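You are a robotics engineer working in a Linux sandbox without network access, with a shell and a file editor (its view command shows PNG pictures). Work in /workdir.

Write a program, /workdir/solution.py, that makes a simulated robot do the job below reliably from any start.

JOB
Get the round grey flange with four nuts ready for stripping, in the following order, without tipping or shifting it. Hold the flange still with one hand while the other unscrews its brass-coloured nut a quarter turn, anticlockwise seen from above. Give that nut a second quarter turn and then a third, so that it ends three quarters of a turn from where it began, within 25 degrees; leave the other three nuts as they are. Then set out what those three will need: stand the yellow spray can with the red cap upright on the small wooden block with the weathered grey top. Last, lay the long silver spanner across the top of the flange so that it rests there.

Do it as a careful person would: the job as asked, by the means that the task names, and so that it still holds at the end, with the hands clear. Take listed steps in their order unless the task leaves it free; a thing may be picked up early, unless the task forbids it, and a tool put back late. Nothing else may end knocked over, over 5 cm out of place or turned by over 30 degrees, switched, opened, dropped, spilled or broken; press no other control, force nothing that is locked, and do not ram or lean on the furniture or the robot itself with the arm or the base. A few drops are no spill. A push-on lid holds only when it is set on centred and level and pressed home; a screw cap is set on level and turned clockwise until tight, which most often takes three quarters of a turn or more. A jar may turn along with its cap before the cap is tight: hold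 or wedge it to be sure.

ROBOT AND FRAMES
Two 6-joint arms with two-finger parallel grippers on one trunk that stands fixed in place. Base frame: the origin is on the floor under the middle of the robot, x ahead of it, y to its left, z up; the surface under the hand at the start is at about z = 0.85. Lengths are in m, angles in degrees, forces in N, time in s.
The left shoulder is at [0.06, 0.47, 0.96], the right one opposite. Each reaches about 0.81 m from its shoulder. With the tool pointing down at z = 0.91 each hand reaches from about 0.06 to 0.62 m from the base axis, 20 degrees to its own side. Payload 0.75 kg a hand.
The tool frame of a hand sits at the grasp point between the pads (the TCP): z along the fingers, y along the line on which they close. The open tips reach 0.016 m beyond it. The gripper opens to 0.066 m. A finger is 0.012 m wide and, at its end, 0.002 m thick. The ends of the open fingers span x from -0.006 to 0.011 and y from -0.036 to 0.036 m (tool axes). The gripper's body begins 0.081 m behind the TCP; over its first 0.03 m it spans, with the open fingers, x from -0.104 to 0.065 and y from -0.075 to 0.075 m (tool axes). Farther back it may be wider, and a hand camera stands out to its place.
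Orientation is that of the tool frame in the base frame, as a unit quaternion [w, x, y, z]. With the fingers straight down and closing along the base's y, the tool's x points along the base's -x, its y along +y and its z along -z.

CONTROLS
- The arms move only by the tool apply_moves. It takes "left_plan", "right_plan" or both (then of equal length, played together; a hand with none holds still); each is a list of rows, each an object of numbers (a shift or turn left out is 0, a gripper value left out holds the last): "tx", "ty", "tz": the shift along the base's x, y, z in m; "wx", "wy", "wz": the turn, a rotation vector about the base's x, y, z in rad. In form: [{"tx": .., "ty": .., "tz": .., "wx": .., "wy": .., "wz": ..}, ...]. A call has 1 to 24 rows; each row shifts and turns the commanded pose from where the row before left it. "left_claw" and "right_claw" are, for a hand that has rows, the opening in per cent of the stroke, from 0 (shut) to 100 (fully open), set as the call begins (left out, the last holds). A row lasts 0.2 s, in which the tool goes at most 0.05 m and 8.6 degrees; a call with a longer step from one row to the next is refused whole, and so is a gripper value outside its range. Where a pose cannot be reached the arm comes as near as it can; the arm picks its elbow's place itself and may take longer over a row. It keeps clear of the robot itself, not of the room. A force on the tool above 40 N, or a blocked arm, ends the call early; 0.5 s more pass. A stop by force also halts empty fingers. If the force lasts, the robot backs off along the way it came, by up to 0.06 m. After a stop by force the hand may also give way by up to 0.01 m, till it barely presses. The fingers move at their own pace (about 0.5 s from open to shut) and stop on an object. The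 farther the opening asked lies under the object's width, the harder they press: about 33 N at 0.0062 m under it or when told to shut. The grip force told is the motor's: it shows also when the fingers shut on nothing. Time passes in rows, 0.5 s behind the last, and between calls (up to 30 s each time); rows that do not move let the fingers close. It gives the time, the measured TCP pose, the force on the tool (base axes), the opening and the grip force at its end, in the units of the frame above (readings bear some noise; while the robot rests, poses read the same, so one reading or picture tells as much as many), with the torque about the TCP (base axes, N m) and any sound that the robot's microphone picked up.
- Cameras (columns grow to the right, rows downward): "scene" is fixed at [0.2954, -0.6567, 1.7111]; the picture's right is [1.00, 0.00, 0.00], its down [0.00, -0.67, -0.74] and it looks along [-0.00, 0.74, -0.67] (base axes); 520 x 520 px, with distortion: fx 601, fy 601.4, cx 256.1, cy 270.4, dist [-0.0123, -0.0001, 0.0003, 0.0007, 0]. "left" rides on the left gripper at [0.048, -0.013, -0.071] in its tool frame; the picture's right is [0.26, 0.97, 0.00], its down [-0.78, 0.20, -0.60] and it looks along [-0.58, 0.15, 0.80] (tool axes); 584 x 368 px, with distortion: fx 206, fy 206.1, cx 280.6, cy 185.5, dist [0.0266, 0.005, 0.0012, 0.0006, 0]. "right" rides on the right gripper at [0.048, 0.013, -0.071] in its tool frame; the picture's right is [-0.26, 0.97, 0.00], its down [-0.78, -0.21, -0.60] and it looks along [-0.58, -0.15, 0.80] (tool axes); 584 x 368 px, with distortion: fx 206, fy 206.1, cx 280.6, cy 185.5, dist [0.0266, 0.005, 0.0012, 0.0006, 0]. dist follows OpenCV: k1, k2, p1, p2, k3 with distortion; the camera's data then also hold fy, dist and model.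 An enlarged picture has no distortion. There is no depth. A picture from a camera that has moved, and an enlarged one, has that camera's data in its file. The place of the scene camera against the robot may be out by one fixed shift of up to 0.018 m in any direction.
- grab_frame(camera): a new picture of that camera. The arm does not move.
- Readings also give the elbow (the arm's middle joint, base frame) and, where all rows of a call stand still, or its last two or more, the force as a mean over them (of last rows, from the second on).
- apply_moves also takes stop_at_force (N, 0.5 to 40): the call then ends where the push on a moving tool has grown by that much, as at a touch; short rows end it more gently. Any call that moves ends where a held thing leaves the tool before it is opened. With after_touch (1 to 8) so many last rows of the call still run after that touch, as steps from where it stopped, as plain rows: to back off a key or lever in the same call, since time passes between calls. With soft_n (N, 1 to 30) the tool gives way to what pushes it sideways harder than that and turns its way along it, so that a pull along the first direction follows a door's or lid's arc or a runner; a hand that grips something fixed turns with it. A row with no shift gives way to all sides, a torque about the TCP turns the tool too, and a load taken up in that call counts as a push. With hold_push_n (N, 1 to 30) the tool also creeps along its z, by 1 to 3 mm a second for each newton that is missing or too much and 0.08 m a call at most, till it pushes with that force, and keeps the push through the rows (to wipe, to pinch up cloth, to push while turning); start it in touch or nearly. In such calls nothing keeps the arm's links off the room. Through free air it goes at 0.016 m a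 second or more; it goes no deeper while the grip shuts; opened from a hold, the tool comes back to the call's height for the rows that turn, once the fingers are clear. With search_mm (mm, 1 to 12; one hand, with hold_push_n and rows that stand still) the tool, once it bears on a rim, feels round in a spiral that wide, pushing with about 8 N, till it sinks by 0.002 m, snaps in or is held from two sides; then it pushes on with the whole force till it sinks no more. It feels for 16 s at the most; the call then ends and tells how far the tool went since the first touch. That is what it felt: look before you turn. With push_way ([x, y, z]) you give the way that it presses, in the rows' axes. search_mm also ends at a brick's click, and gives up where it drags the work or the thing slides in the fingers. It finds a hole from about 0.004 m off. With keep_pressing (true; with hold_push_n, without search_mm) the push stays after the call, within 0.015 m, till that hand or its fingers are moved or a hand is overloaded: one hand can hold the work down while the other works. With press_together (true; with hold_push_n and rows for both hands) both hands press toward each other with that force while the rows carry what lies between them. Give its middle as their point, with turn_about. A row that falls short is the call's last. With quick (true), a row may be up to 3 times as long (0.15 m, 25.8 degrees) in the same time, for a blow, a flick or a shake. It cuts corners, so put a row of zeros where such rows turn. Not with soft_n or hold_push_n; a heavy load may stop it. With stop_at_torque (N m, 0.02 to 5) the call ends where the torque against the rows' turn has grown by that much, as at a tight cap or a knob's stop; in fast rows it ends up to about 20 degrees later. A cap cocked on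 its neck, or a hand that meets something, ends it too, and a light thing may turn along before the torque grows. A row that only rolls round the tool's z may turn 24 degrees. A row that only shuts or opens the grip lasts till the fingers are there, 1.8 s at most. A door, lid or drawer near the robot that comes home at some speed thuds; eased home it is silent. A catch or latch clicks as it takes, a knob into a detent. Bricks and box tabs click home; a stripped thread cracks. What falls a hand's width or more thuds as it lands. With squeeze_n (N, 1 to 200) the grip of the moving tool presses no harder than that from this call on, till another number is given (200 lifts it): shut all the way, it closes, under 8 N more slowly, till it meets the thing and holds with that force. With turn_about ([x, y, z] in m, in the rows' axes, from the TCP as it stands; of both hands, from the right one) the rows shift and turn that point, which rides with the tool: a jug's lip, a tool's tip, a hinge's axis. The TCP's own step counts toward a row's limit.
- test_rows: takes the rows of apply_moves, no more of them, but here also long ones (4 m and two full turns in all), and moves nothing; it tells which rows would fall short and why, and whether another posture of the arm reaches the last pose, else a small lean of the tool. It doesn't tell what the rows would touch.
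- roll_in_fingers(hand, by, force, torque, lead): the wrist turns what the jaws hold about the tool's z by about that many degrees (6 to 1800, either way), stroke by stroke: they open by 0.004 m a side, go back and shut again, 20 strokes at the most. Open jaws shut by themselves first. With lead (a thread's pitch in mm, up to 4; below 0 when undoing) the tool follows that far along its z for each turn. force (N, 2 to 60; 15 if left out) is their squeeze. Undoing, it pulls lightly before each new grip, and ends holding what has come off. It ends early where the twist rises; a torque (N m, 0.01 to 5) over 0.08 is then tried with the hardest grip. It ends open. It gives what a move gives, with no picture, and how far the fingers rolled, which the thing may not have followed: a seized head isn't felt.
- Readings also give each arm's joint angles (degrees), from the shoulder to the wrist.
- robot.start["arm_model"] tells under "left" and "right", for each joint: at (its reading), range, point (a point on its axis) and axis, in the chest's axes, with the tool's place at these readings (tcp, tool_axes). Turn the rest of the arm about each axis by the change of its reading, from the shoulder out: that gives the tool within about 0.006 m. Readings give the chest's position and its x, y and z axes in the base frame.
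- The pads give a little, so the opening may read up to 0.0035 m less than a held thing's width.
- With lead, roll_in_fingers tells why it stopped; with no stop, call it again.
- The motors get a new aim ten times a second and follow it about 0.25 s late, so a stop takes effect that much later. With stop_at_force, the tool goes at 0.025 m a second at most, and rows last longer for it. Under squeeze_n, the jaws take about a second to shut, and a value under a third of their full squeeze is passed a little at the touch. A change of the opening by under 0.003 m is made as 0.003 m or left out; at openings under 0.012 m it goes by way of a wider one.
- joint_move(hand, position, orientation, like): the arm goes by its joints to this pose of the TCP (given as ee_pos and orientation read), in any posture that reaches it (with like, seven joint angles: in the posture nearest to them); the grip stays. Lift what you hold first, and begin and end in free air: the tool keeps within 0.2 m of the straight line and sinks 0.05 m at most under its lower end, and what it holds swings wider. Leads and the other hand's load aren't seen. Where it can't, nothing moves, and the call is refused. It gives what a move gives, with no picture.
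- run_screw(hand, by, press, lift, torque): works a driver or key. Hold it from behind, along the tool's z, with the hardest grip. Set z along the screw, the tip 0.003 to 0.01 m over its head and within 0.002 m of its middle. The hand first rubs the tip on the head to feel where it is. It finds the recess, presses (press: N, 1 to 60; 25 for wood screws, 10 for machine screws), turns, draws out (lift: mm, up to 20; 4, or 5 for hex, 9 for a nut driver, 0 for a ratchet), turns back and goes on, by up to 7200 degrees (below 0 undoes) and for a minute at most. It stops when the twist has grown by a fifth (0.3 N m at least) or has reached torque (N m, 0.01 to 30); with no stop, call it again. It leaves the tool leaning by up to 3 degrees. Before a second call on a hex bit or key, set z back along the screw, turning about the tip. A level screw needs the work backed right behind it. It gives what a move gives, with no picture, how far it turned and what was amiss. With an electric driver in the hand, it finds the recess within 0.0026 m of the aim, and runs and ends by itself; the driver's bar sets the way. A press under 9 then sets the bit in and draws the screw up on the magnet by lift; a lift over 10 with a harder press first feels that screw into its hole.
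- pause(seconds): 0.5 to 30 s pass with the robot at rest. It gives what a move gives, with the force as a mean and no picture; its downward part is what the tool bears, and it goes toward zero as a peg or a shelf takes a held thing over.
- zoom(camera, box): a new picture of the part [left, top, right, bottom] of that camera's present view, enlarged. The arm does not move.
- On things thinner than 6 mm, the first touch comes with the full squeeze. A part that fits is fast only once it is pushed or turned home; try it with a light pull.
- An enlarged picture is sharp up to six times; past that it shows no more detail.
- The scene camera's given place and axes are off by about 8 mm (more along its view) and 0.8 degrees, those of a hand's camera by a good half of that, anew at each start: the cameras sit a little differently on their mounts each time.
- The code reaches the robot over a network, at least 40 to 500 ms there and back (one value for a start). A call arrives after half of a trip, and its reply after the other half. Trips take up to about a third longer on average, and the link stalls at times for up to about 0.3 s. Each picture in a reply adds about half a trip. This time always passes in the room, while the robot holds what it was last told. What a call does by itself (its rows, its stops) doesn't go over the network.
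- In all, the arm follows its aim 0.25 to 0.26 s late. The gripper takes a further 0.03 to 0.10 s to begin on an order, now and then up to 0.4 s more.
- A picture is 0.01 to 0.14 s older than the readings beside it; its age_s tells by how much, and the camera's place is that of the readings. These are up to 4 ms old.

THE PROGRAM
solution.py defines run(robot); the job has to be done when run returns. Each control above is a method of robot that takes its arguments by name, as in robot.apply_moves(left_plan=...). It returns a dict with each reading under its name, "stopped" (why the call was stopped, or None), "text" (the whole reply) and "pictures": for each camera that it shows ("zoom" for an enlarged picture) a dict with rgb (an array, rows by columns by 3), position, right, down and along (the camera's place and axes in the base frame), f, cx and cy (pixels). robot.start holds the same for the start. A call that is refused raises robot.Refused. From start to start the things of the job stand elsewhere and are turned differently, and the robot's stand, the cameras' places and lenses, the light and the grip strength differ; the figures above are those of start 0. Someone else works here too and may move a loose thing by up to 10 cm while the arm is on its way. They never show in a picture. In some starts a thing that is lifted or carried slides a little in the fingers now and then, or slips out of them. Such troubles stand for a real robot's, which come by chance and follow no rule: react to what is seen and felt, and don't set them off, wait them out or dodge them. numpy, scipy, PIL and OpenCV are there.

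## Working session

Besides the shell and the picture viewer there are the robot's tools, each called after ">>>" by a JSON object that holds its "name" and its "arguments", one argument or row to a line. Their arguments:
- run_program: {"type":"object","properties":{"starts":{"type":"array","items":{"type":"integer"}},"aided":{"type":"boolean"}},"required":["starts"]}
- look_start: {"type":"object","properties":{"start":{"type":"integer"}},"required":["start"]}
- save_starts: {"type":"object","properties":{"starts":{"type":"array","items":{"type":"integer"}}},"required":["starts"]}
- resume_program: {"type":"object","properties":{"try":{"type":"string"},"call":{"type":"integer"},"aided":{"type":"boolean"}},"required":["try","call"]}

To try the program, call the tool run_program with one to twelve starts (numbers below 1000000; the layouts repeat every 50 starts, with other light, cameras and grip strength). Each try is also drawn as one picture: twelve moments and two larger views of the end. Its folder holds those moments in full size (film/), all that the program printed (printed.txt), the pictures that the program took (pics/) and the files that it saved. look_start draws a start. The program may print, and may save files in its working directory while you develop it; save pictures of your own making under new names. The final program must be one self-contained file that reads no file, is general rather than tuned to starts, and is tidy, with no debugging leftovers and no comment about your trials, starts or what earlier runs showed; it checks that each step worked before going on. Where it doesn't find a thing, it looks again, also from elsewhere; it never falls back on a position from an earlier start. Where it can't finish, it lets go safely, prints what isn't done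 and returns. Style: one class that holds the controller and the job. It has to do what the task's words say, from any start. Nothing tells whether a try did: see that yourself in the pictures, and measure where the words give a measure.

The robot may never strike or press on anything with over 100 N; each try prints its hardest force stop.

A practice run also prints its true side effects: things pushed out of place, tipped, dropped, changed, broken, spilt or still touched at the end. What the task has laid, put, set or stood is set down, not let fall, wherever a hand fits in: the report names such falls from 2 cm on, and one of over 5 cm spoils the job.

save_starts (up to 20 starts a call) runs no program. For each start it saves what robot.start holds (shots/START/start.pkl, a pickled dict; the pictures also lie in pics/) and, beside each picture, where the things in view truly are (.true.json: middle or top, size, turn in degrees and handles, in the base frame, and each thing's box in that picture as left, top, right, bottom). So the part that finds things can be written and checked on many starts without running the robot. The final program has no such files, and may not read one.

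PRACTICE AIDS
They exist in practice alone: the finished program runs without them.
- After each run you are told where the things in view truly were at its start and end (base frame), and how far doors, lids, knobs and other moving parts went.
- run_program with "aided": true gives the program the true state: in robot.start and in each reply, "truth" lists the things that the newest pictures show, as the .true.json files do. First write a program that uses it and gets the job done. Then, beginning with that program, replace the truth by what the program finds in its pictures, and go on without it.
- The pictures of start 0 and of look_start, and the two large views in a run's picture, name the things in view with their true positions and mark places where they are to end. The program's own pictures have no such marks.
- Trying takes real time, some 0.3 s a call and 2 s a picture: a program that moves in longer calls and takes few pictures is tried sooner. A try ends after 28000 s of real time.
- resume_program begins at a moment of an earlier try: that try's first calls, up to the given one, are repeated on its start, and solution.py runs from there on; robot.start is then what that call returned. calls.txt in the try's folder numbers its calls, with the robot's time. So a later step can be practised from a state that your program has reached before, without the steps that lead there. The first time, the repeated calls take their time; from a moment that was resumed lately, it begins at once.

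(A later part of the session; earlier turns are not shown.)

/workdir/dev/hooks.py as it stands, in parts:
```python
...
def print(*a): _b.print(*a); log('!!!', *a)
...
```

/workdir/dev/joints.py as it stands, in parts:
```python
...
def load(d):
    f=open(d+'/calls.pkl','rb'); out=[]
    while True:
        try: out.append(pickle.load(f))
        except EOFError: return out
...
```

View /workdir/dev/m.png

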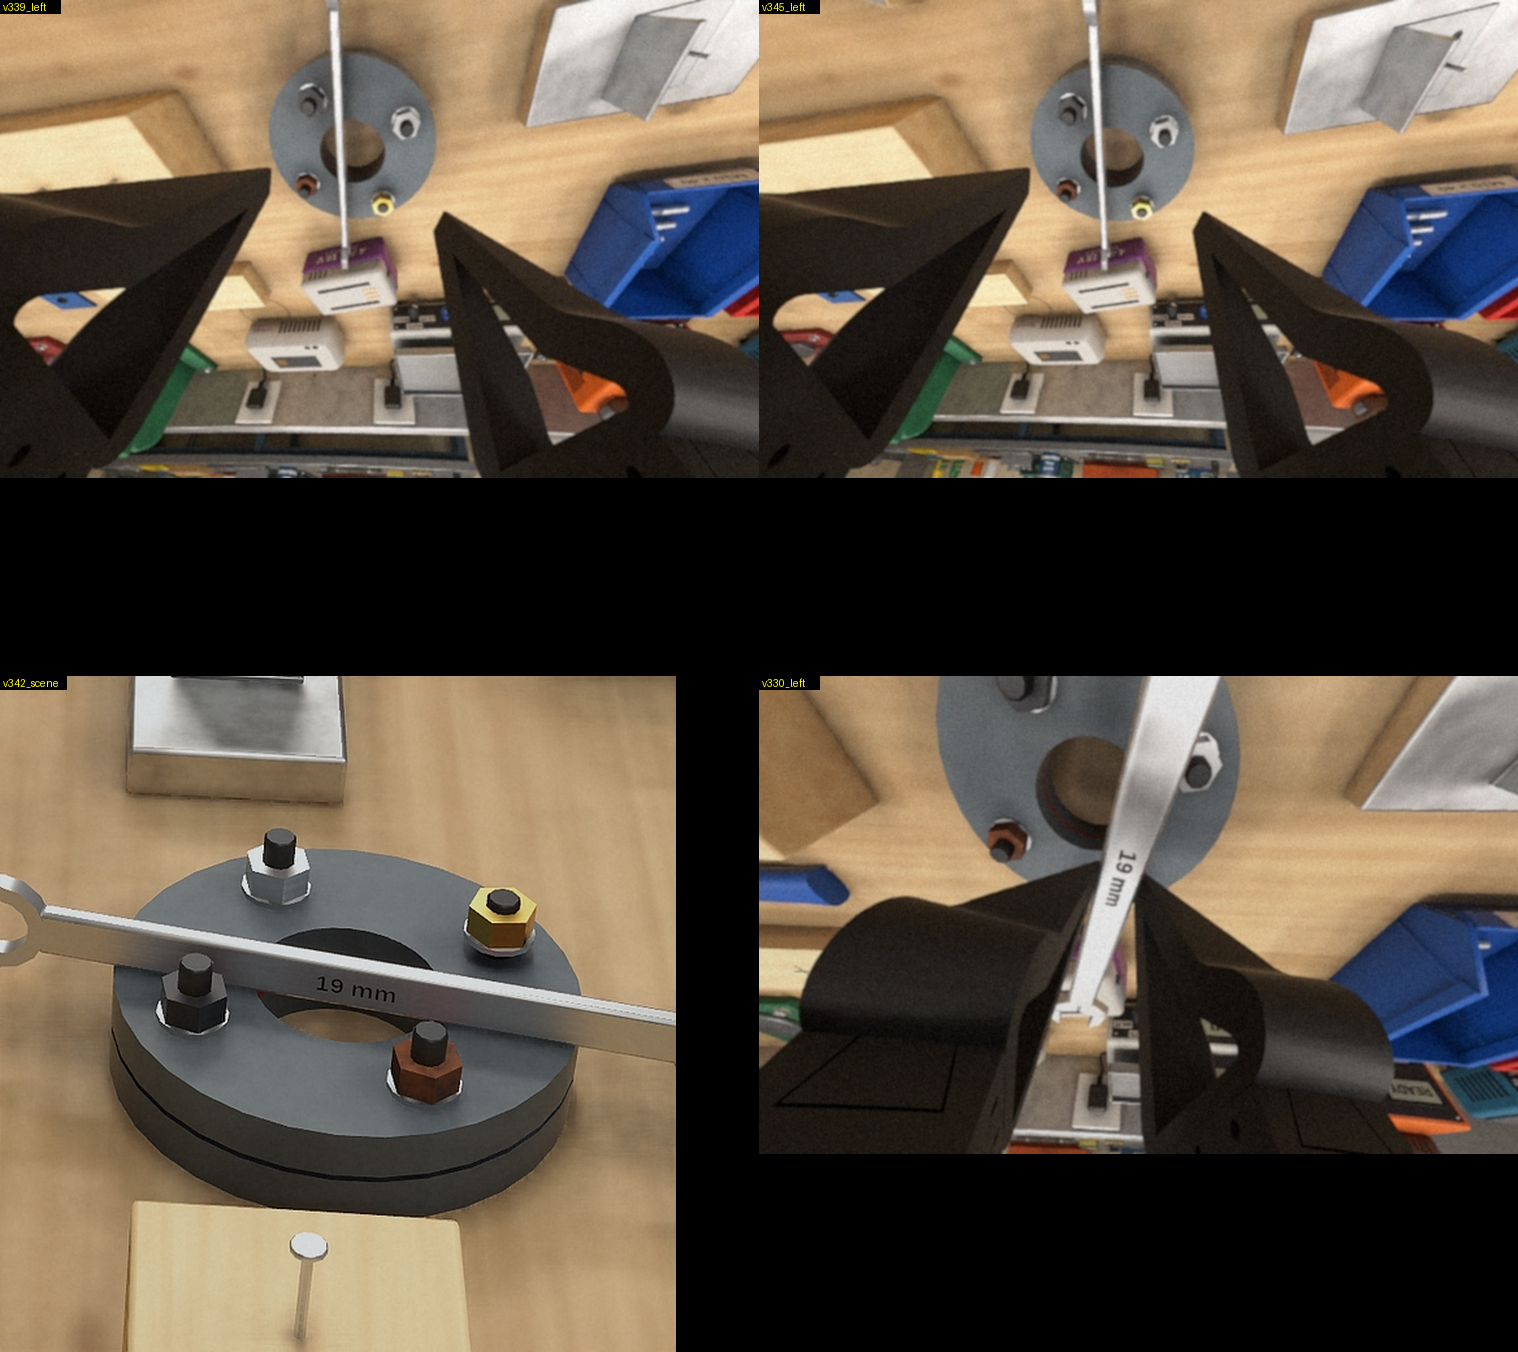

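```bash
cd /workdir; awk '/^#186 /{f=1} /^#224 /{f=0} f' runs/023_start50/log.txt | grep -v "settle\|face_brass\|skew\|  v[0-9]\|best_fit\|level" | sed -e 's/ o \[\([0-9.]*\)\] / o \1 /; s/ 0d err/ err/' | cut -c1-150; cat > dev/t_shift.py <<'E'
import glob,pickle,numpy as np,sys
for d in sorted(glob.glob('/workdir/runs/0*_start*')):
    if int(d.split('/')[-1][:3])<int(sys.argv[1]): continue
    fs=sorted(glob.glob(d+'/v*.pkl'))
    if len(fs)<2: continue
    a,b=[pickle.load(open(f,'rb'))['truth'].get('bolted pipe flange') for f in (fs[0],fs[-1])]
    if a and b: print(d.split('/')[-1][:3]+'/'+d.split('start')[1], f"{np.linalg.norm(np.subtract(a['centre'],b['centre']))*1000:.0f}mm {b['yaw']-a['yaw']:.0f}d",end='; ')
E
python3 dev/t_shift.py 16
```

```text
#186 t626 L1 left_claw=0.0 [612.7 181.8 904.3] cmd [0.0 0.0 0.0] err [0.3 0.6 -2.0] rot 0.3 F [21 -11 9] gap 19.3 32N o 917.8 11 
#187 t629 L7 [612.3 181.1 903.8] cmd [0.0 0.0 0.0] 33d err [-0.4 -0.7 -0.5] rot 1.0 F [3 -2 3] gap 19.9 32N o 917.9 11 
#188 t630 L1 left_claw=51.5 [612.5 179.3 905.3] cmd [0.0 0.0 0.0] err [0.2 -1.8 1.5] rot 0.4 F [-4 2 2] gap 33.3 0N o 917.9 12 
  > fit_nut () -> (([617.1 181.9 850.4] yaw 21.7 tilt 0.0), 0.9095)
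  = turned 170.2 truth 167.8 nut in tool [-4.2 2.0 5.3]
== stroke
#190 t632 L2 [612.1 179.8 905.2] cmd [1.3 4.3 1.7] 1d err [-1.7 -3.8 -1.8] rot 0.8 F [22 -16 8] gap 33.3 0N o 917.8 10 
#191 t634 L2 [612.0 180.2 905.1] cmd [1.7 3.8 1.8] err [-1.8 -3.4 -1.9] rot 0.7 F [15 -11 6] gap 33.3 0N o 917.8 12 
#192 t635 L2 [612.6 181.6 905.4] cmd [1.8 3.4 1.9] err [-1.2 -2.0 -1.6] rot 0.9 F [16 -15 6] gap 33.3 0N o 917.8 11 
#193 t636 L1 left_claw=0.0 [613.2 183.3 905.6] cmd [0.0 0.0 0.0] err [0.6 1.7 0.2] rot 1.2 F [1 -4 0] gap 20.2 32N o 918.0 12 
#194 t638 L3 [612.7 184.0 905.5] cmd [0.0 0.0 0.0] 10d err [-0.5 0.7 -0.1] rot 1.3 F [-20 7 -1] gap 20.4 32N o 918.0 11 
#195 t639 L1 left_claw=51.5 [615.6 192.7 905.2] cmd [0.0 0.0 0.0] err [2.9 8.7 -0.3] rot 0.6 F [6 -4 3] gap 34.4 0N o 917.9 11 
  > fit_nut () -> (([615.0 184.0 850.2] yaw 31.1 tilt 0.0), 0.6878)
#197 t642 L4 [606.5 194.9 913.3] cmd [-8.6 4.2 31.0] 1d err [-0.5 -2.0 -22.9] rot 2.2 F [6 -4 -10] gap 35.3 2N o 918.0 11 
#198 t643 L3 [606.7 198.5 940.5] cmd [0.5 2.0 22.9] err [-0.3 1.6 4.3] rot 2.4 F [-2 1 -8] gap 34.4 0N o 917.9 11 
  > fit_nut () -> (([612.8 186.5 850.1] yaw 33.0 tilt 0.5), 0.9119)
  = turned 178.7 truth 176.0 nut in tool [6.7 -4.3 41.4]
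== stroke
#201 t646 L2 [602.2 194.2 937.9] cmd [-7.0 -6.0 -5.2] 2d err [2.5 1.7 2.6] rot 2.0 F [30 -15 3] gap 34.4 0N o 917.9 12 
  > fit_nut () -> (([613.2 186.3 850.5] yaw 29.5 tilt 0.1), 0.9011)
  = turned 178.1 truth 176.0 nut in tool [0.7 -3.6 39.5]
#204 t649 L2 [601.9 190.5 933.1] cmd [0.4 -3.7 -9.7] 1d err [-0.7 -0.0 4.9] rot 1.7 F [1 -0 -4] gap 34.4 0N o 917.9 10 
#205 t650 L3 [606.4 188.0 932.6] cmd [6.8 -2.9 -18.2] err [-2.3 0.4 17.7] rot 0.5 F [-21 11 -2] gap 34.4 0N o 917.9 11 
#206 t652 L3 [610.2 185.5 918.7] cmd [2.3 -0.4 -17.8] err [1.5 -2.1 3.9] rot 0.4 F [4 -2 6] gap 34.4 0N o 917.9 11 
#207 t653 L2 [608.2 186.9 905.7] cmd [-1.5 2.1 -8.8] err [-0.5 -0.7 -4.2] rot 0.2 F [19 -11 12] gap 34.4 0N o 917.8 10 
  > fit_nut () -> (([613.8 186.5 850.5] yaw 28.9 tilt 0.0), 0.909)
  = turned 177.3 truth 176.0 nut in tool [-3.7 -1.6 6.3]
#209 t655 L2 [609.2 189.3 906.8] cmd [2.3 1.2 1.2] err [-1.3 1.2 -0.1] rot 0.2 F [-24 13 -4] gap 34.4 0N o 917.9 11 
#210 t656 L1 left_claw=0.0 [610.1 188.2 907.8] cmd [0.0 0.0 0.0] err [0.9 -1.1 1.0] rot 0.3 F [-18 8 1] gap 20.7 32N o 917.9 10 
#211 t658 L5 [609.9 188.4 907.7] cmd [0.0 0.0 0.0] 24d err [-0.2 0.2 -0.1] rot 1.1 F [-0 -2 5] gap 20.7 32N o 917.9 10 
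#212 t659 L1 left_claw=51.5 [610.4 188.8 907.5] cmd [0.0 0.0 0.0] err [0.5 0.4 -0.2] rot 0.8 F [-10 6 0] gap 33.9 0N o 917.9 11 
  > fit_nut () -> (([612.6 188.2 850.4] yaw 52.5 tilt 0.0), 0.8268)
  = turned 200.9 truth 199.8 nut in tool [-0.3 0.1 7.2]
== stroke
#214 t662 L4 [604.1 193.4 907.8] cmd [-8.4 3.6 28.6] 1d err [2.1 1.0 -28.3] rot 2.3 F [18 -10 -7] gap 35.0 4N o 918.0 11 
#215 t664 L4 [601.4 195.5 936.4] cmd [-2.1 -1.0 28.3] err [-0.6 3.1 0.3] rot 3.0 F [1 0 -8] gap 33.9 0N o 917.9 11 
#216 t667 L11 [600.7 189.4 940.1] cmd [-0.4 -1.6 -0.9] 61d err [-0.3 -4.5 4.6] rot 2.1 F [16 -10 -0] gap 33.9 0N o 917.9 12 
#217 t668 L2 [601.3 193.5 934.2] cmd [0.3 4.5 -4.6] err [0.3 -0.4 -1.3] rot 2.1 F [28 -16 2] gap 33.9 0N o 917.9 12 
  > fit_nut () -> (([612.6 187.4 850.5] yaw 48.1 tilt 0.4), 0.9219)
  = turned 196.0 truth 200.0 nut in tool [-3.1 -1.6 35.8]
#220 t671 L2 [602.1 193.4 935.8] cmd [0.5 -2.6 -6.1] 4d err [0.3 2.5 7.7] rot 1.8 F [-11 7 -7] gap 33.9 0N o 917.9 11 
#221 t672 L3 [607.9 189.0 931.8] cmd [5.8 -5.5 -19.8] err [0.0 1.1 15.8] rot 0.7 F [-20 12 -2] gap 33.9 0N o 917.9 10 
#222 t674 L3 [609.2 187.8 917.6] cmd [-0.0 -1.1 -17.2] err [1.3 -0.1 3.0] rot 0.5 F [6 -3 5] gap 33.9 0N o 917.9 11 
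#223 t675 L2 [607.6 187.8 906.6] cmd [-1.3 0.1 -7.9] err [-0.3 -0.1 -3.1] rot 0.5 F [9 -4 5] gap 33.9 0N o 917.9 11 
  > fit_nut () -> (([613.3 186.8 850.4] yaw 47.8 tilt 0.0), 0.9375)
  = turned 196.2 truth 200.0 nut in tool [-3.8 0.8 7.1]
#225 t677 L1 left_claw=0.0 [607.4 188.3 906.0] cmd [0.0 0.0 0.0] err [-0.2 0.5 -0.6] rot 0.4 F [2 -1 4] gap 19.6 32N o 917.9 11 
#226 t679 L7 [607.1 186.9 905.4] cmd [0.0 0.0 0.0] 33d err [-0.3 -1.4 -0.6] rot 0.8 F [-3 3 1] gap 20.2 31N o 918.2 13 
#227 t681 L1 left_claw=51.5 [607.6 186.1 905.7] cmd [0.0 0.0 0.0] err [0.5 -0.8 0.3] rot 0.4 F [16 -8 7] gap 33.9 0N o 918.1 12 
  > fit_nut () -> (([613.6 187.9 850.4] yaw 17.9 tilt 0.0), 0.9108)
  = turned 226.3 truth 226.4 nut in tool [-5.1 0.9 6.0]
== stroke
#229 t683 L2 [607.5 188.2 906.0] cmd [2.6 3.5 1.5] 3d err [-2.7 -1.4 -1.2] rot 0.2 F [-22 11 -3] gap 34.2 0N o 918.2 12 
#230 t684 L2 [610.0 189.9 910.3] cmd [2.7 1.4 1.2] err [-0.2 0.3 3.1] rot 0.2 F [-25 12 -3] gap 34.2 0N o 918.2 11 
#231 t685 L1 left_claw=0.0 [610.3 189.8 910.8] cmd [0.0 0.0 0.0] err [0.3 -0.1 0.5] rot 0.3 F [-23 12 -1] gap 20.2 32N o 918.2 12 
#232 t688 L7 [610.0 191.5 911.1] cmd [0.0 0.0 0.0] 33d err [-0.3 1.7 0.3] rot 1.1 F [-20 10 2] gap 20.7 31N o 918.0 9 
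#233 t689 L1 left_claw=51.5 [611.7 190.6 909.1] cmd [0.0 0.0 0.0] err [1.7 -0.9 -2.0] rot 0.6 F [9 -4 5] gap 33.6 0N o 918.0 9 
  > fit_nut () -> (([612.0 189.4 850.3] yaw 48.5 tilt 0.0), 0.8442)
  = turned 256.9 truth 257.4 nut in tool [1.4 1.5 8.2]
== stroke
#235 t691 L4 [604.7 195.3 908.1] cmd [-8.0 3.6 27.3] 1d err [1.0 1.1 -28.3] rot 2.4 F [8 -5 -11] gap 35.0 4N o 918.3 12 
#236 t693 L4 [603.1 195.5 941.1] cmd [-1.0 -1.1 28.3] err [-0.6 1.3 4.7] rot 2.7 F [-3 2 -8] gap 33.6 0N o 918.2 11 
#237 t696 L11 [599.1 192.1 939.4] cmd [-2.6 -0.4 -5.4] 62d err [-1.4 -3.0 3.7] rot 2.3 F [8 -5 -4] gap 33.6 0N o 918.1 11 
  > fit_nut () -> (([612.7 186.7 850.1] yaw 49.4 tilt 0.0), 0.9375)
  = turned 257.5 truth 257.7 nut in tool [-3.9 0.5 41.4]
#240 t699 L2 [602.1 190.6 938.4] cmd [2.9 -1.3 -10.6] 1d err [0.1 -0.2 9.6] rot 1.4 F [13 -8 3] gap 33.6 0N o 918.1 11 
#241 t700 L2 [602.8 190.7 930.9] cmd [-0.1 0.2 -9.9] err [0.8 -0.1 2.4] rot 1.2 F [18 -9 5] gap 33.6 0N o 918.1 12 
#242 t702 L3 [607.2 188.7 927.7] cmd [5.2 -2.8 -16.7] err [-0.8 0.8 13.5] rot 0.9 F [-2 0 3] gap 33.6 0N o 918.1 11 
#243 t704 L3 [609.1 188.5 914.0] cmd [0.8 -0.8 -14.6] err [1.1 0.6 0.9] rot 0.9 F [4 -2 6] gap 33.6 0N o 918.1 11 
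#244 t705 L2 [608.6 188.5 907.6] cmd [-1.1 -0.6 -5.7] err [0.6 0.6 -0.7] rot 0.8 F [5 -2 6] gap 33.6 0N o 918.1 11 
  > fit_nut () -> (([613.6 187.1 850.4] yaw 49.1 tilt 0.0), 0.9844)
  = turned 257.5 truth 257.7 nut in tool [-2.9 0.3 8.2]
#246 t707 L1 left_claw=0.0 [608.2 188.7 906.3] cmd [0.0 0.0 0.0] err [-0.4 0.2 -1.3] rot 0.8 F [-21 12 0] gap 19.3 32N o 918.1 11 
#247 t708 L4 [608.2 188.4 905.9] cmd [0.0 0.0 0.0] 13d err [0.0 -0.3 -0.4] rot 1.1 F [17 -9 12] gap 19.9 32N o 918.0 10 
#248 t710 L1 left_claw=51.5 [607.7 188.2 904.4] cmd [0.0 0.0 0.0] err [-0.5 -0.2 -1.5] rot 0.6 F [9 -5 8] gap 33.9 0N o 918.0 11 
  > fit_nut () -> (([613.9 187.8 850.3] yaw 60.5 tilt 0.0), 0.9688)
  = turned 269.0 truth 268.6 nut in tool [-4.9 0.1 5.4]
#250 t712 L4 [598.2 193.2 913.0] cmd [-9.1 4.7 31.6] 1d err [-0.4 0.3 -23.0] rot 2.0 F [25 -14 -2] gap 33.6 0N o 918.1 12 
#251 t714 L3 [597.6 193.8 933.4] cmd [0.4 -0.3 23.0] err [-1.0 0.9 -2.6] rot 2.3 F [3 -3 -5] gap 33.6 0N o 918.1 11 
#252 t716 L8 [577.2 206.4 1001.9] cmd [-24.7 17.2 68.8] 11d err [4.3 -4.6 -0.3] rot 2.4 F [1 -1 -8] gap 33.6 0N o 918.1 11 
  > fit_nut () -> (([611.8 184.9 850.8] yaw 1.8 tilt 0.6), 1)
  = turned 269.8 truth 268.6 nut in tool [-6.5 -10.7 107.8]
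== withdraw
#255 t723 L23 [309.1 381.6 1186.7] cmd [-272.9 174.7 157.3] 33d err [4.8 0.5 27.5] rot 0.6 F [10 -6 9] gap 33.6 0N o 918.1 10 
#256 t725 L1 left_claw=100.0 [308.7 381.7 1186.5] cmd [0.0 0.0 0.0] err [-0.4 0.1 -0.2] rot 0.6 F [9 -4 8] gap 65.8 0N o 918.1 11 
#257 t727 R7 [488.2 159.2 917.9] cmd [0.0 0.0 40.0] 3d err [-1.8 -2.3 -40.2] rot 1.4 F [10 22 -4] gap 61.6 0N o 1186.4 6 
#258 t729 R7 [489.2 161.6 943.6] cmd [1.8 2.3 40.2] err [-0.8 0.1 -14.5] rot 1.9 F [-3 -6 -5] gap 61.9 0N o 1186.3 5 
#259 t731 R3 [490.5 162.2 961.5] cmd [0.8 -0.1 14.5] err [0.5 0.7 3.4] rot 1.9 F [-4 -8 -5] gap 61.9 0N o 1186.2 4 
#260 t736 R24 [557.9 7.4 1071.7] cmd [62.5 -160.1 108.1] 14d err [4.9 5.3 2.1] rot 2.0 F [17 21 2] gap 61.9 0N o 1186.3 3 
#261 t742 R24 [313.0 -561.7 1195.0] cmd [-248.7 -561.1 94.9] 52d err [3.8 -8.0 28.4] rot 1.0 F [10 -3 9] gap 61.9 0N o 1186.5 2 
#262 t744 R2 [311.8 -562.1 1194.8] cmd [0.0 0.0 0.0] err [-1.2 -0.4 -0.2] rot 1.2 F [9 -3 7] gap 61.9 0N o 1186.6 2 
#263 t745 R1 right_claw=100.0 [311.5 -562.0 1194.7] cmd [0.0 0.0 0.0] err [-0.3 0.1 -0.1] rot 1.2 F [8 -5 7] gap 66.1 0N o 1186.5 2 
== stand_can
== pick_can
#266 t748 R1 right_claw=100.0 [311.0 -561.9 1194.3] cmd [0.0 0.0 0.0] err [-0.5 0.1 -0.4] rot 1.2 F [7 -4 5] gap 66.1 0N o 1186.7 2 
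#267 t754 R23 [312.6 -183.8 1157.3] cmd [6.5 377.7 -39.9] 68d err [-4.9 0.4 2.9] rot 0.9 F [-5 -8 -5] gap 66.1 0N o 1186.9 2 
#269 t758 R13 [362.4 -193.3 1122.3] cmd [48.2 -14.4 -26.8] 26d err [1.6 4.9 -8.2] rot 1.8 F [9 10 6] gap 66.1 0N o 1187.3 2 
#270 t760 R2 [365.4 -194.5 1123.8] cmd [6.3 2.2 -2.4] err [-3.3 -3.4 3.9] rot 1.5 F [-3 0 1] gap 66.1 0N o 1187.4 2 
#271 t761 R2 [368.4 -192.7 1122.7] cmd [3.3 3.4 -3.9] err [-0.3 -1.6 2.8] rot 1.4 F [-6 -5 -2] gap 66.1 0N o 1187.4 1 
#273 t764 R5 [370.0 -161.6 1104.0] cmd [0.6 32.4 -17.3] 3d err [1.0 -1.3 -1.4] rot 1.0 F [-7 -9 -5] gap 66.1 0N o 1187.5 1 
#274 t766 R5 [393.5 -136.0 1075.5] cmd [24.0 26.3 -28.1] err [-0.5 -0.7 -0.4] rot 1.0 F [-8 -11 -2] gap 66.1 0N o 1187.6 1 
#275 t767 R2 [395.9 -133.5 1072.5] cmd [0.5 0.7 -9.6] err [1.9 1.8 6.6] rot 0.8 F [1 -0 7] gap 66.1 0N o 1187.6 0 
#276 t768 R2 [394.5 -134.8 1064.3] cmd [-1.9 -1.8 -7.7] err [0.5 0.5 -0.5] rot 0.8 F [-0 2 6] gap 66.1 0N o 1187.7 1 
#277 t770 R1 right_claw=0.0 [394.4 -134.4 1064.1] cmd [0.0 0.0 0.0] err [-0.1 0.4 -0.2] rot 0.8 F [2 1 9] gap 53.5 32N o 1187.8 1 
== carry_can
#278 t773 R8 [394.8 -131.3 1122.0] cmd [0.0 0.0 78.5] 1d err [0.4 3.1 -20.6] rot 2.5 F [-3 -1 -13] gap 51.8 32N o 1187.8 1 
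#279 t776 R14 [361.5 8.6 1155.3] cmd [-34.7 142.6 20.6] 13d err [1.4 -2.7 12.7] rot 1.1 F [0 -0 4] gap 51.8 32N o 1187.7 1 
#280 t778 R3 [360.3 11.1 1140.5] cmd [-1.4 2.7 -12.4] err [0.2 -0.2 -2.4] rot 1.3 F [2 1 4] gap 51.8 32N o 1187.7 1 
  > sight_can_over_block (False) -> (([345.2 -0.2 920.1] yaw 0.0 tilt 1.2), [ 0.0154  0.0115 -0.    ], False)
#282 t781 R4 [370.9 25.6 1137.6] cmd [11.8 14.3 0.1] 1d err [-1.2 0.2 -3.0] rot 1.7 F [-10 -17 -14] gap 51.8 32N o 1187.8 1 
#283 t784 R14 hold_push_n=3 [370.1 28.0 1132.5] cmd [0.0 0.0 0.0] err [-0.8 2.4 -5.1] rot 1.0 F [-4 -7 -5] gap 51.8 31N o 1187.9 0 
#284 t788 R14 hold_push_n=3 [369.3 27.9 1132.5] cmd [0.0 0.0 0.0] err [-0.8 -0.1 0.0] rot 1.1 F [-5 -6 -4] gap 51.8 32N o 1188.0 0 
  > sight_can_over_block (True) -> (([359.1 10.8 912.1] yaw 0.0 tilt 0.6), [ 0.0015 -0.0001 -0.    ], False)
#286 t791 R4 [369.3 26.6 1155.7] cmd [0.0 0.0 32.0] 1d err [0.0 -1.3 -8.8] rot 1.2 F [-12 -17 -16] gap 51.8 32N o 1188.0 1 
  > sight_can_over_block (False) -> (([356.5 9.0 935.3] yaw -0.0 tilt 0.7), [ 0.004   0.0024 -0.    ], False)
#288 t793 R2 [371.1 26.8 1156.7] cmd [2.5 0.3 0.0] 1d err [-0.7 -0.1 1.0] rot 1.7 F [-8 -10 -8] gap 51.8 32N o 1188.1 0 
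#289 t797 R14 hold_push_n=3 [373.0 29.6 1132.6] cmd [0.0 0.0 0.0] err [1.9 2.8 -24.1] rot 1.1 F [10 16 13] gap 51.8 32N o 1188.2 1 
#290 t800 R14 hold_push_n=3 [372.1 28.6 1132.5] cmd [0.0 0.0 0.0] err [-0.9 -1.0 -0.1] rot 1.1 F [-5 -7 -6] gap 51.8 32N o 1188.2 0 
  > sight_can_over_block (True) -> (([360.0 12.3 912.1] yaw -0.0 tilt 0.5), [ 0.0006 -0.0016 -0.    ], False)
#292 t803 R4 [371.8 26.3 1159.9] cmd [0.0 0.0 32.0] 1d err [-0.3 -2.3 -4.6] rot 1.3 F [-12 -18 -16] gap 51.8 32N o 1188.7 1 
  > sight_can_over_block (False) -> (([357.1 8.4 939.5] yaw -0.0 tilt 1.1), [ 0.0035  0.003  -0.    ], False)
#294 t805 R2 [372.6 27.8 1160.4] cmd [0.2 0.4 0.1] 1d err [0.6 1.1 0.4] rot 1.8 F [2 6 5] gap 51.8 32N o 1188.7 1 
#295 t809 R14 hold_push_n=3 [374.1 29.5 1132.4] cmd [0.0 0.0 0.0] err [1.5 1.7 -28.0] rot 1.7 F [9 16 12] gap 51.8 32N o 1188.8 1 
#296 t813 R14 hold_push_n=3 [373.2 28.8 1132.2] cmd [0.0 0.0 0.0] err [-0.9 -0.7 -0.2] rot 1.1 F [7 12 12] gap 51.8 32N o 1188.8 0 
  > sight_can_over_block (True) -> (([355.8 34.4 890.6] yaw -0.0 tilt 1.1), [ 0.0047 -0.0237 -0.    ], True)
#298 t816 R4 [370.9 27.8 1158.5] cmd [0.0 0.0 32.0] 1d err [-2.3 -1.0 -5.7] rot 1.3 F [-14 -17 -16] gap 51.8 32N o 1188.9 1 
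  > sight_can_over_block (False) -> (([354.7 9.7 938.1] yaw -0.0 tilt 1.6), [ 0.0057  0.0018 -0.    ], False)
#300 t818 R4 [380.2 14.0 1138.8] cmd [4.4 -20.4 0.2] 2d err [4.9 6.6 -19.9] rot 3.8 F [14 21 5] gap 51.8 32N o 1188.9 0 
#301 t822 R14 hold_push_n=3 [378.6 11.5 1131.9] cmd [0.0 0.0 0.0] err [-1.6 -2.5 -6.9] rot 2.6 F [11 16 7] gap 51.8 32N o 1189.0 1 
#302 t826 R14 hold_push_n=3 [378.4 10.5 1132.0] cmd [0.0 0.0 0.0] err [-0.2 -1.0 0.1] rot 2.5 F [10 14 6] gap 51.8 32N o 1189.0 -0 
  > sight_can_over_block (True) -> (([359.1 15.2 891.1] yaw -0.0 tilt 1.5), [ 0.0014 -0.0047 -0.    ], True)
== put_down
#304 t830 R14 hold_push_n=3 [377.0 9.3 1131.8] cmd [0.0 0.0 0.0] err [-1.4 -1.2 -0.2] rot 1.6 F [10 14 12] gap 51.8 32N o 1189.1 -0 
== let_go
#305 t832 R1 right_claw=100.0 [377.2 9.0 1130.7] cmd [0.0 0.0 0.0] err [0.2 -0.3 -1.1] rot 1.6 F [6 8 5] gap 65.8 0N o 1189.1 0 
#306 t834 R9 [350.5 -46.5 1187.5] cmd [-29.4 -58.5 61.7] 2d err [2.7 3.0 -4.9] rot 1.7 F [7 11 4] gap 65.8 0N o 1189.1 0 
== withdraw
#307 t840 R24 [304.7 -566.4 1177.2] cmd [-46.2 -512.4 -23.1] 87d err [0.4 -7.5 12.8] rot 1.3 F [11 -2 7] gap 65.8 0N o 1189.1 0 
== withdraw
== lay_spanner
  > fit (([547.6 186.1 849.9] yaw 0.0 tilt 0.2), 0.8855, 1) moved [0.2 -2.7 1.7]
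  > fit_nut () -> (([597.8 209.5 850.1] yaw 8.3 tilt 0.2), 0.9375)
#312 t850 L1 left_claw=100.0 [304.6 383.7 1189.2] cmd [0.0 0.0 0.0] err [-0.1 0.1 0.1] rot 0.7 F [0 0 0] gap 65.8 0N o 1176.9 4 
#313 t854 L13 [326.6 339.9 1054.1] cmd [23.1 -45.6 -140.0] 6d err [-1.1 1.8 4.9] rot 1.0 F [-0 0 7] gap 65.8 0N o 1177.0 3 
  > spanner_on_flange () -> False
  > plan_spanner () -> (([4.2 -0.0 16.6] yaw 180.0 tilt 170.0), ([5.7 -5.7 34.0] yaw -45.0 tilt 0.0))
== pick_spanner
#315 t861 L13 [385.9 277.9 960.6] cmd [63.4 -64.2 -88.3] 57d err [-4.1 2.2 -5.2] rot 1.4 F [-12 6 -1] gap 65.8 0N o 1177.3 2 
#316 t863 L2 [390.1 275.6 955.8] cmd [4.1 -2.2 -4.8] err [0.1 -0.1 -0.0] rot 1.4 F [-13 8 -2] gap 65.8 0N o 1177.4 2 
  > fit (([397.7 286.5 848.9] yaw -83.8 tilt 0.1), 1, 0.6212) moved [8.2 6.6 -1.1]
  > fit (([378.8 274.2 851.0] yaw -83.5 tilt 0.0), 0.1588, 0.6288) moved [1.2 -4.3 1.0]
  > fit (([397.7 286.4 848.8] yaw -83.8 tilt 0.1), 1, 0.6212) moved [-3.7 5.1 -1.2]
  > fit (([366.9 281.1 849.0] yaw -82.2 tilt 0.0), 0.1529, 0.5985) moved [1.2 4.1 -1.0]
  > fit (([418.2 287.2 849.0] yaw -80.2 tilt 0.0), 0.1499, 0.6364) moved [4.9 4.4 -1.0]
#318 t865 L5 [399.9 279.3 923.6] cmd [8.1 6.7 -36.0] 1d err [1.7 -3.0 3.8] rot 1.0 F [-2 0 4] gap 65.8 0N o 1177.5 2 
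#319 t867 L3 [399.8 282.3 909.3] cmd [-1.7 3.0 -15.1] err [1.6 -0.0 0.8] rot 0.9 F [1 -2 6] gap 65.8 0N o 1177.5 2 
  > fit (([397.0 288.0 850.1] yaw -84.2 tilt 0.1), 1, 0.6288) moved [-0.7 1.5 0.1]
  > fit (([397.0 288.0 850.1] yaw -84.2 tilt 0.1), 1, 0.6288) moved [11.3 2.8 0.1]
  > fit (([397.0 288.0 850.1] yaw -84.2 tilt 0.1), 1, 0.6288) moved [-12.6 0.2 0.1]
  > fit (([376.9 283.9 849.8] yaw -87.7 tilt 0.0), 0.209, 0.6288) moved [3.0 0.0 -0.2]
  > fit (([422.0 288.3 850.3] yaw -82.5 tilt 0.0), 0.1616, 0.6515) moved [0.4 -0.8 0.3]
#321 t869 L1 left_claw=60.6 [399.6 282.5 908.8] cmd [0.0 0.0 0.0] err [-0.2 0.2 -0.5] rot 1.1 F [-1 -0 5] gap 39.8 0N o 1177.6 1 
#322 t870 L3 [398.2 283.0 888.1] cmd [-2.1 1.3 -20.6] err [0.7 -0.8 -0.1] rot 1.0 F [2 -1 6] gap 39.8 0N o 1177.7 2 
#323 t872 L2 [397.6 283.6 881.3] cmd [-0.7 0.8 -7.2] err [0.1 -0.2 0.4] rot 1.1 F [1 -1 6] gap 39.8 0N o 1177.7 1 
#324 t875 L14 hold_push_n=3 [397.7 283.6 866.5] cmd [0.0 0.0 0.0] err [0.1 0.0 -14.8] rot 1.0 F [-1 0 10] gap 39.2 0N o 1177.9 1 
#325 t879 L14 hold_push_n=3 [397.5 283.6 866.6] cmd [0.0 0.0 0.0] err [-0.2 0.0 0.1] rot 1.0 F [0 -0 8] gap 39.5 0N o 1178.0 2 
#326 t880 L1 left_claw=0.0 [398.1 283.9 866.6] cmd [0.0 0.0 0.0] err [0.6 0.3 0.0] rot 1.0 F [-3 3 7] gap 15.7 32N o 1178.1 2 
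#327 t883 L6 [390.8 285.8 896.9] cmd [0.0 0.0 50.0] 1d err [-7.3 1.9 -19.7] rot 3.0 F [0 -2 -12] gap 15.7 32N o 1178.1 2 
#328 t884 L3 [398.9 282.0 916.8] cmd [7.3 -1.9 19.7] err [0.8 -1.9 0.2] rot 3.1 F [1 -0 -11] gap 15.7 32N o 1178.2 1 
#329 t890 L24 [564.1 184.3 963.8] cmd [160.2 -100.1 38.0] 64d err [5.0 2.4 9.0] rot 1.0 F [-26 16 -9] gap 15.7 32N o 1178.3 0 
#331 t893 L6 [572.8 164.5 939.2] cmd [9.2 -21.1 -23.5] 1d err [-0.5 1.3 -1.1] rot 0.7 F [-28 18 -8] gap 15.7 32N o 1178.4 -0 
#332 t894 L4 [574.7 162.4 922.0] cmd [0.5 -1.3 -18.7] err [1.4 -0.8 1.5] rot 0.4 F [10 -5 4] gap 15.7 32N o 1178.4 1 
#333 t896 L2 [573.8 162.5 913.4] cmd [-1.4 0.8 -7.5] err [0.5 -0.7 -1.1] rot 0.6 F [24 -13 11] gap 15.7 32N o 1178.4 1 
== put_down
#334 t900 L14 hold_push_n=3 [573.2 162.8 913.3] cmd [0.0 0.0 0.0] err [-0.6 0.3 -0.1] rot 0.5 F [20 -13 14] gap 15.7 32N o 1178.5 0 
== let_go
  = slope -0.2 in at_rest [569.2 163.4 898.1]
#335 t901 L1 left_claw=48.5 [573.0 162.6 913.1] cmd [0.0 0.0 0.0] err [-0.2 -0.2 -0.2] rot 0.6 F [-8 6 1] gap 31.6 0N o 1178.6 2 
#336 t904 L13 [559.1 167.7 982.5] cmd [-14.2 6.2 88.7] 1d err [0.3 -1.1 -19.3] rot 1.7 F [13 -7 1] gap 31.6 0N o 1178.7 1 
#337 t906 L1 left_claw=100.0 [558.4 167.9 983.8] cmd [0.0 0.0 0.0] err [-0.7 0.2 1.3] rot 1.7 F [-9 5 -8] gap 65.5 0N o 1178.7 0 
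#338 t909 L14 [516.1 191.7 1047.6] cmd [-45.7 29.5 64.8] 11d err [3.4 -5.7 -1.0] rot 2.0 F [26 -18 11] gap 65.5 0N o 1178.8 0 
!!! Trouble: the spanner is not where it was.
== withdraw
#340 t917 L15 [306.2 382.3 1179.9] cmd [-211.8 189.4 111.0] 11d err [1.9 1.2 21.3] rot 0.7 F [10 -5 10] gap 65.5 0N o 1178.8 1 
== lay_spanner
  > fit (([561.9 167.5 850.0] yaw 0.0 tilt 0.2), 0.7619, 1) moved [0.3 -1.7 0.9]
  > fit_nut () -> (([612.0 190.8 850.1] yaw 8.2 tilt 0.2), 0.9375)
  = slope 2.7 in at_rest [566.0 158.2 892.0]
#343 t925 L1 left_claw=100.0 [305.5 383.1 1179.2] cmd [0.0 0.0 0.0] err [-0.7 0.8 -0.7] rot 0.9 F [8 -3 5] gap 65.5 0N o 1178.9 1 
#344 t930 L17 [505.9 195.6 1045.9] cmd [204.4 -190.4 -130.6] 12d err [-4.0 2.9 -2.7] rot 0.6 F [-20 13 -10] gap 65.5 0N o 1179.0 1 
!!! Trouble: the spanner is not where it was.
== withdraw
#346 t937 L14 [307.6 377.2 1158.6] cmd [-201.6 185.5 112.7] 12d err [3.3 -3.9 0.0] rot 0.8 F [10 -7 9] gap 65.5 0N o 1179.1 -0 
== lay_spanner
  > fit (([561.9 167.5 850.0] yaw 0.0 tilt 0.2), 0.749, 1) moved [0.3 -1.6 0.9]
  > fit_nut () -> (([612.0 190.8 850.2] yaw 8.2 tilt 0.2), 0.9375)
  = slope 3.0 in at_rest [559.4 164.2 888.5]
#350 t952 L1 left_claw=100.0 [306.0 378.2 1158.1] cmd [0.0 0.0 0.0] err [-1.6 1.0 -0.5] rot 0.8 F [5 -3 2] gap 65.5 0N o 1179.3 1 
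#351 t956 L15 [505.8 198.5 1050.3] cmd [202.2 -182.7 -109.5] 11d err [-2.4 3.0 1.7] rot 0.6 F [-20 12 -10] gap 65.5 0N o 1179.3 0 
!!! Trouble: the spanner is not where it was.
== withdraw
#353 t964 L14 [309.9 375.3 1157.7] cmd [-201.5 182.6 108.3] 11d err [5.6 -5.8 -0.9] rot 0.9 F [9 -5 5] gap 65.5 0N o 1179.3 1 
== lay_spanner
  > fit (([561.9 167.4 850.1] yaw 0.0 tilt 0.2), 0.7521, 1) moved [0.2 -1.8 1.0]
  > fit_nut () -> (([612.0 190.8 850.2] yaw 8.2 tilt 0.2), 0.9375)
#357 t981 L13 [303.9 397.0 1150.2] cmd [-3.3 18.8 -9.1] 10d err [-2.7 2.9 1.6] rot 1.0 F [8 -5 10] gap 65.5 0N o 1179.4 1 
#359 t989 L13 [344.3 162.5 1148.4] cmd [44.0 -237.1 -1.6] 30d err [-3.6 2.6 -0.2] rot 0.5 F [-7 10 -8] gap 65.5 0N o 1179.5 0 
#361 t997 L13 [308.8 377.6 1157.3] cmd [-40.0 218.6 10.2] 29d err [4.5 -3.5 -1.3] rot 0.7 F [10 -5 8] gap 65.5 0N o 1179.5 0 
#362 t1000 R13 [308.8 -394.8 1152.0] cmd [6.7 171.4 -25.1] 38d err [2.2 -0.7 -2.4] rot 1.2 F [10 0 10] gap 65.8 0N o 1157.2 6 
#364 t1007 R13 [300.7 -558.0 1166.5] cmd [-4.5 -164.1 12.4] 38d err [-3.6 0.9 2.1] rot 0.9 F [-6 5 -10] gap 65.8 0N o 1156.8 4 
#365 t1013 R23 [348.5 -162.5 1151.0] cmd [47.2 398.1 -12.1] 67d err [0.6 -2.6 -3.4] rot 1.1 F [-8 -10 -8] gap 65.8 0N o 1156.9 2 
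#367 t1022 R23 [310.4 -557.2 1165.3] cmd [-44.2 -396.4 13.4] 67d err [6.1 1.7 0.9] rot 1.2 F [11 -2 8] gap 65.8 0N o 1157.4 2 
!!! Trouble: cannot find the spanner.
== withdraw
== lay_spanner
  > fit (([561.9 167.5 849.9] yaw 0.0 tilt 0.2), 0.7515, 1) moved [0.3 -1.4 0.7]
  > fit_nut () -> (([612.0 190.9 850.0] yaw 8.2 tilt 0.2), 0.9375)
  = slope 2.8 in at_rest [559.7 166.9 886.5]
#370 t1031 L1 left_claw=100.0 [306.0 379.4 1157.7] cmd [0.0 0.0 0.0] err [-0.3 0.2 0.3] rot 0.9 F [3 -1 1] gap 65.5 0N o 1164.9 3 
#371 t1035 L15 [508.3 201.0 1046.7] cmd [202.4 -181.4 -109.1] 11d err [-0.1 3.0 -1.9] rot 0.7 F [-21 13 -9] gap 65.5 0N o 1164.9 2 
!!! Trouble: the spanner is not where it was.
== withdraw
#373 t1042 L14 [307.0 376.2 1160.4] cmd [-204.0 180.1 111.9] 11d err [2.7 -4.9 1.8] rot 0.7 F [10 -6 7] gap 65.5 0N o 1164.9 2 
== lay_spanner
  > fit (([561.9 167.4 850.1] yaw 0.0 tilt 0.2), 0.7504, 1) moved [0.2 -1.8 1.0]
  > fit_nut () -> (([612.0 190.7 850.3] yaw 8.3 tilt 0.2), 0.9375)
  = slope 2.3 in at_rest [559.8 167.5 885.9]
#376 t1050 L1 left_claw=100.0 [306.4 377.2 1159.7] cmd [0.0 0.0 0.0] err [-0.6 1.0 -0.7] rot 0.7 F [6 -2 4] gap 65.5 0N o 1165.2 1 
#377 t1054 L15 [505.4 200.9 1047.2] cmd [202.1 -178.6 -111.1] 11d err [-3.1 2.3 -1.4] rot 0.5 F [-20 14 -10] gap 65.5 0N o 1165.3 2 
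!!! Trouble: the spanner is not where it was.
== withdraw
#379 t1062 L14 [309.1 376.5 1159.9] cmd [-201.1 180.2 111.4] 11d err [4.8 -4.6 1.3] rot 0.8 F [10 -6 8] gap 65.5 0N o 1165.4 4 
== lay_spanner
  > fit (([561.9 167.6 849.8] yaw 0.0 tilt 0.2), 0.753, 1) moved [0.3 -1.6 0.8]
  > fit_nut () -> (([612.1 191.0 850.0] yaw 8.2 tilt 0.2), 0.9375)
  = slope 1.7 in at_rest [560.1 167.7 885.9]
#382 t1070 L1 left_claw=100.0 [308.3 377.3 1159.8] cmd [0.0 0.0 0.0] err [-0.8 0.8 -0.1] rot 0.8 F [6 -4 3] gap 65.5 0N o 1165.6 2 
#383 t1074 L15 [504.5 204.6 1048.0] cmd [200.4 -178.6 -111.2] 11d err [-4.2 5.9 -0.6] rot 0.6 F [-20 13 -10] gap 65.5 0N o 1165.6 1 
!!! Trouble: the spanner is not where it was.
== withdraw
#385 t1081 L14 [308.8 375.9 1160.5] cmd [-200.2 176.5 110.6] 11d err [4.5 -5.2 1.9] rot 0.7 F [11 -5 8] gap 65.5 0N o 1165.8 1 
== lay_spanner
  > fit (([561.9 167.5 850.1] yaw 0.0 tilt 0.2), 0.7514, 1) moved [0.3 -1.7 0.9]
  > fit_nut () -> (([612.0 190.9 850.2] yaw 8.2 tilt 0.2), 0.9375)
  = slope 1.2 in at_rest [560.0 168.8 885.0]
#388 t1090 L1 left_claw=100.0 [308.0 376.7 1160.2] cmd [0.0 0.0 0.0] err [-0.8 0.8 -0.3] rot 0.7 F [7 -3 4] gap 65.5 0N o 1166.0 0 
#389 t1094 L15 [505.7 203.4 1047.3] cmd [200.6 -177.0 -111.6] 11d err [-2.9 3.7 -1.3] rot 0.7 F [-18 11 -9] gap 65.5 0N o 1166.1 1 
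!!! Trouble: the spanner is not where it was.
== withdraw
#391 t1101 L14 [310.8 376.0 1158.7] cmd [-201.4 177.7 111.3] 11d err [6.5 -5.1 0.1] rot 0.8 F [10 -5 8] gap 65.5 0N o 1166.3 -0 
!!! Not done: laying the spanner across the flange.
016/11 0mm 0d; 016/14 0mm 0d; 016/17 1mm 0d; 016/6 0mm 0d; 018/6 0mm 0d; 019/12 1mm 1d; 019/13 0mm 0d; 019/15 0mm 0d; 019/18 0mm 0d; 019/19 0mm 0d; 019/20 0mm 0d; 019/22 0mm 0d; 019/9 1mm 0d; 021/15 1mm 1d; 021/19 0mm -1d; 021/24 1mm 1d; 021/25 1mm 1d; 021/27 0mm 0d; 021/28 1mm 1d; 021/29 1mm 0d; 021/30 0mm 0d; 022/0 1mm 2d; 022/1 0mm 0d; 022/23 0mm 0d; 022/26 1mm 1d; 022/31 0mm 1d; 022/32 1mm 2d; 022/33 1mm 1d; 022/34 0mm 0d; 023/50 7mm 7d; 023/52 1mm 1d; 023/53 1mm 1d; 023/54 0mm 0d; 023/55 1mm 1d; 023/57 1mm 0d; 023/58 1mm 0d; 023/73 0mm 0d; 
```

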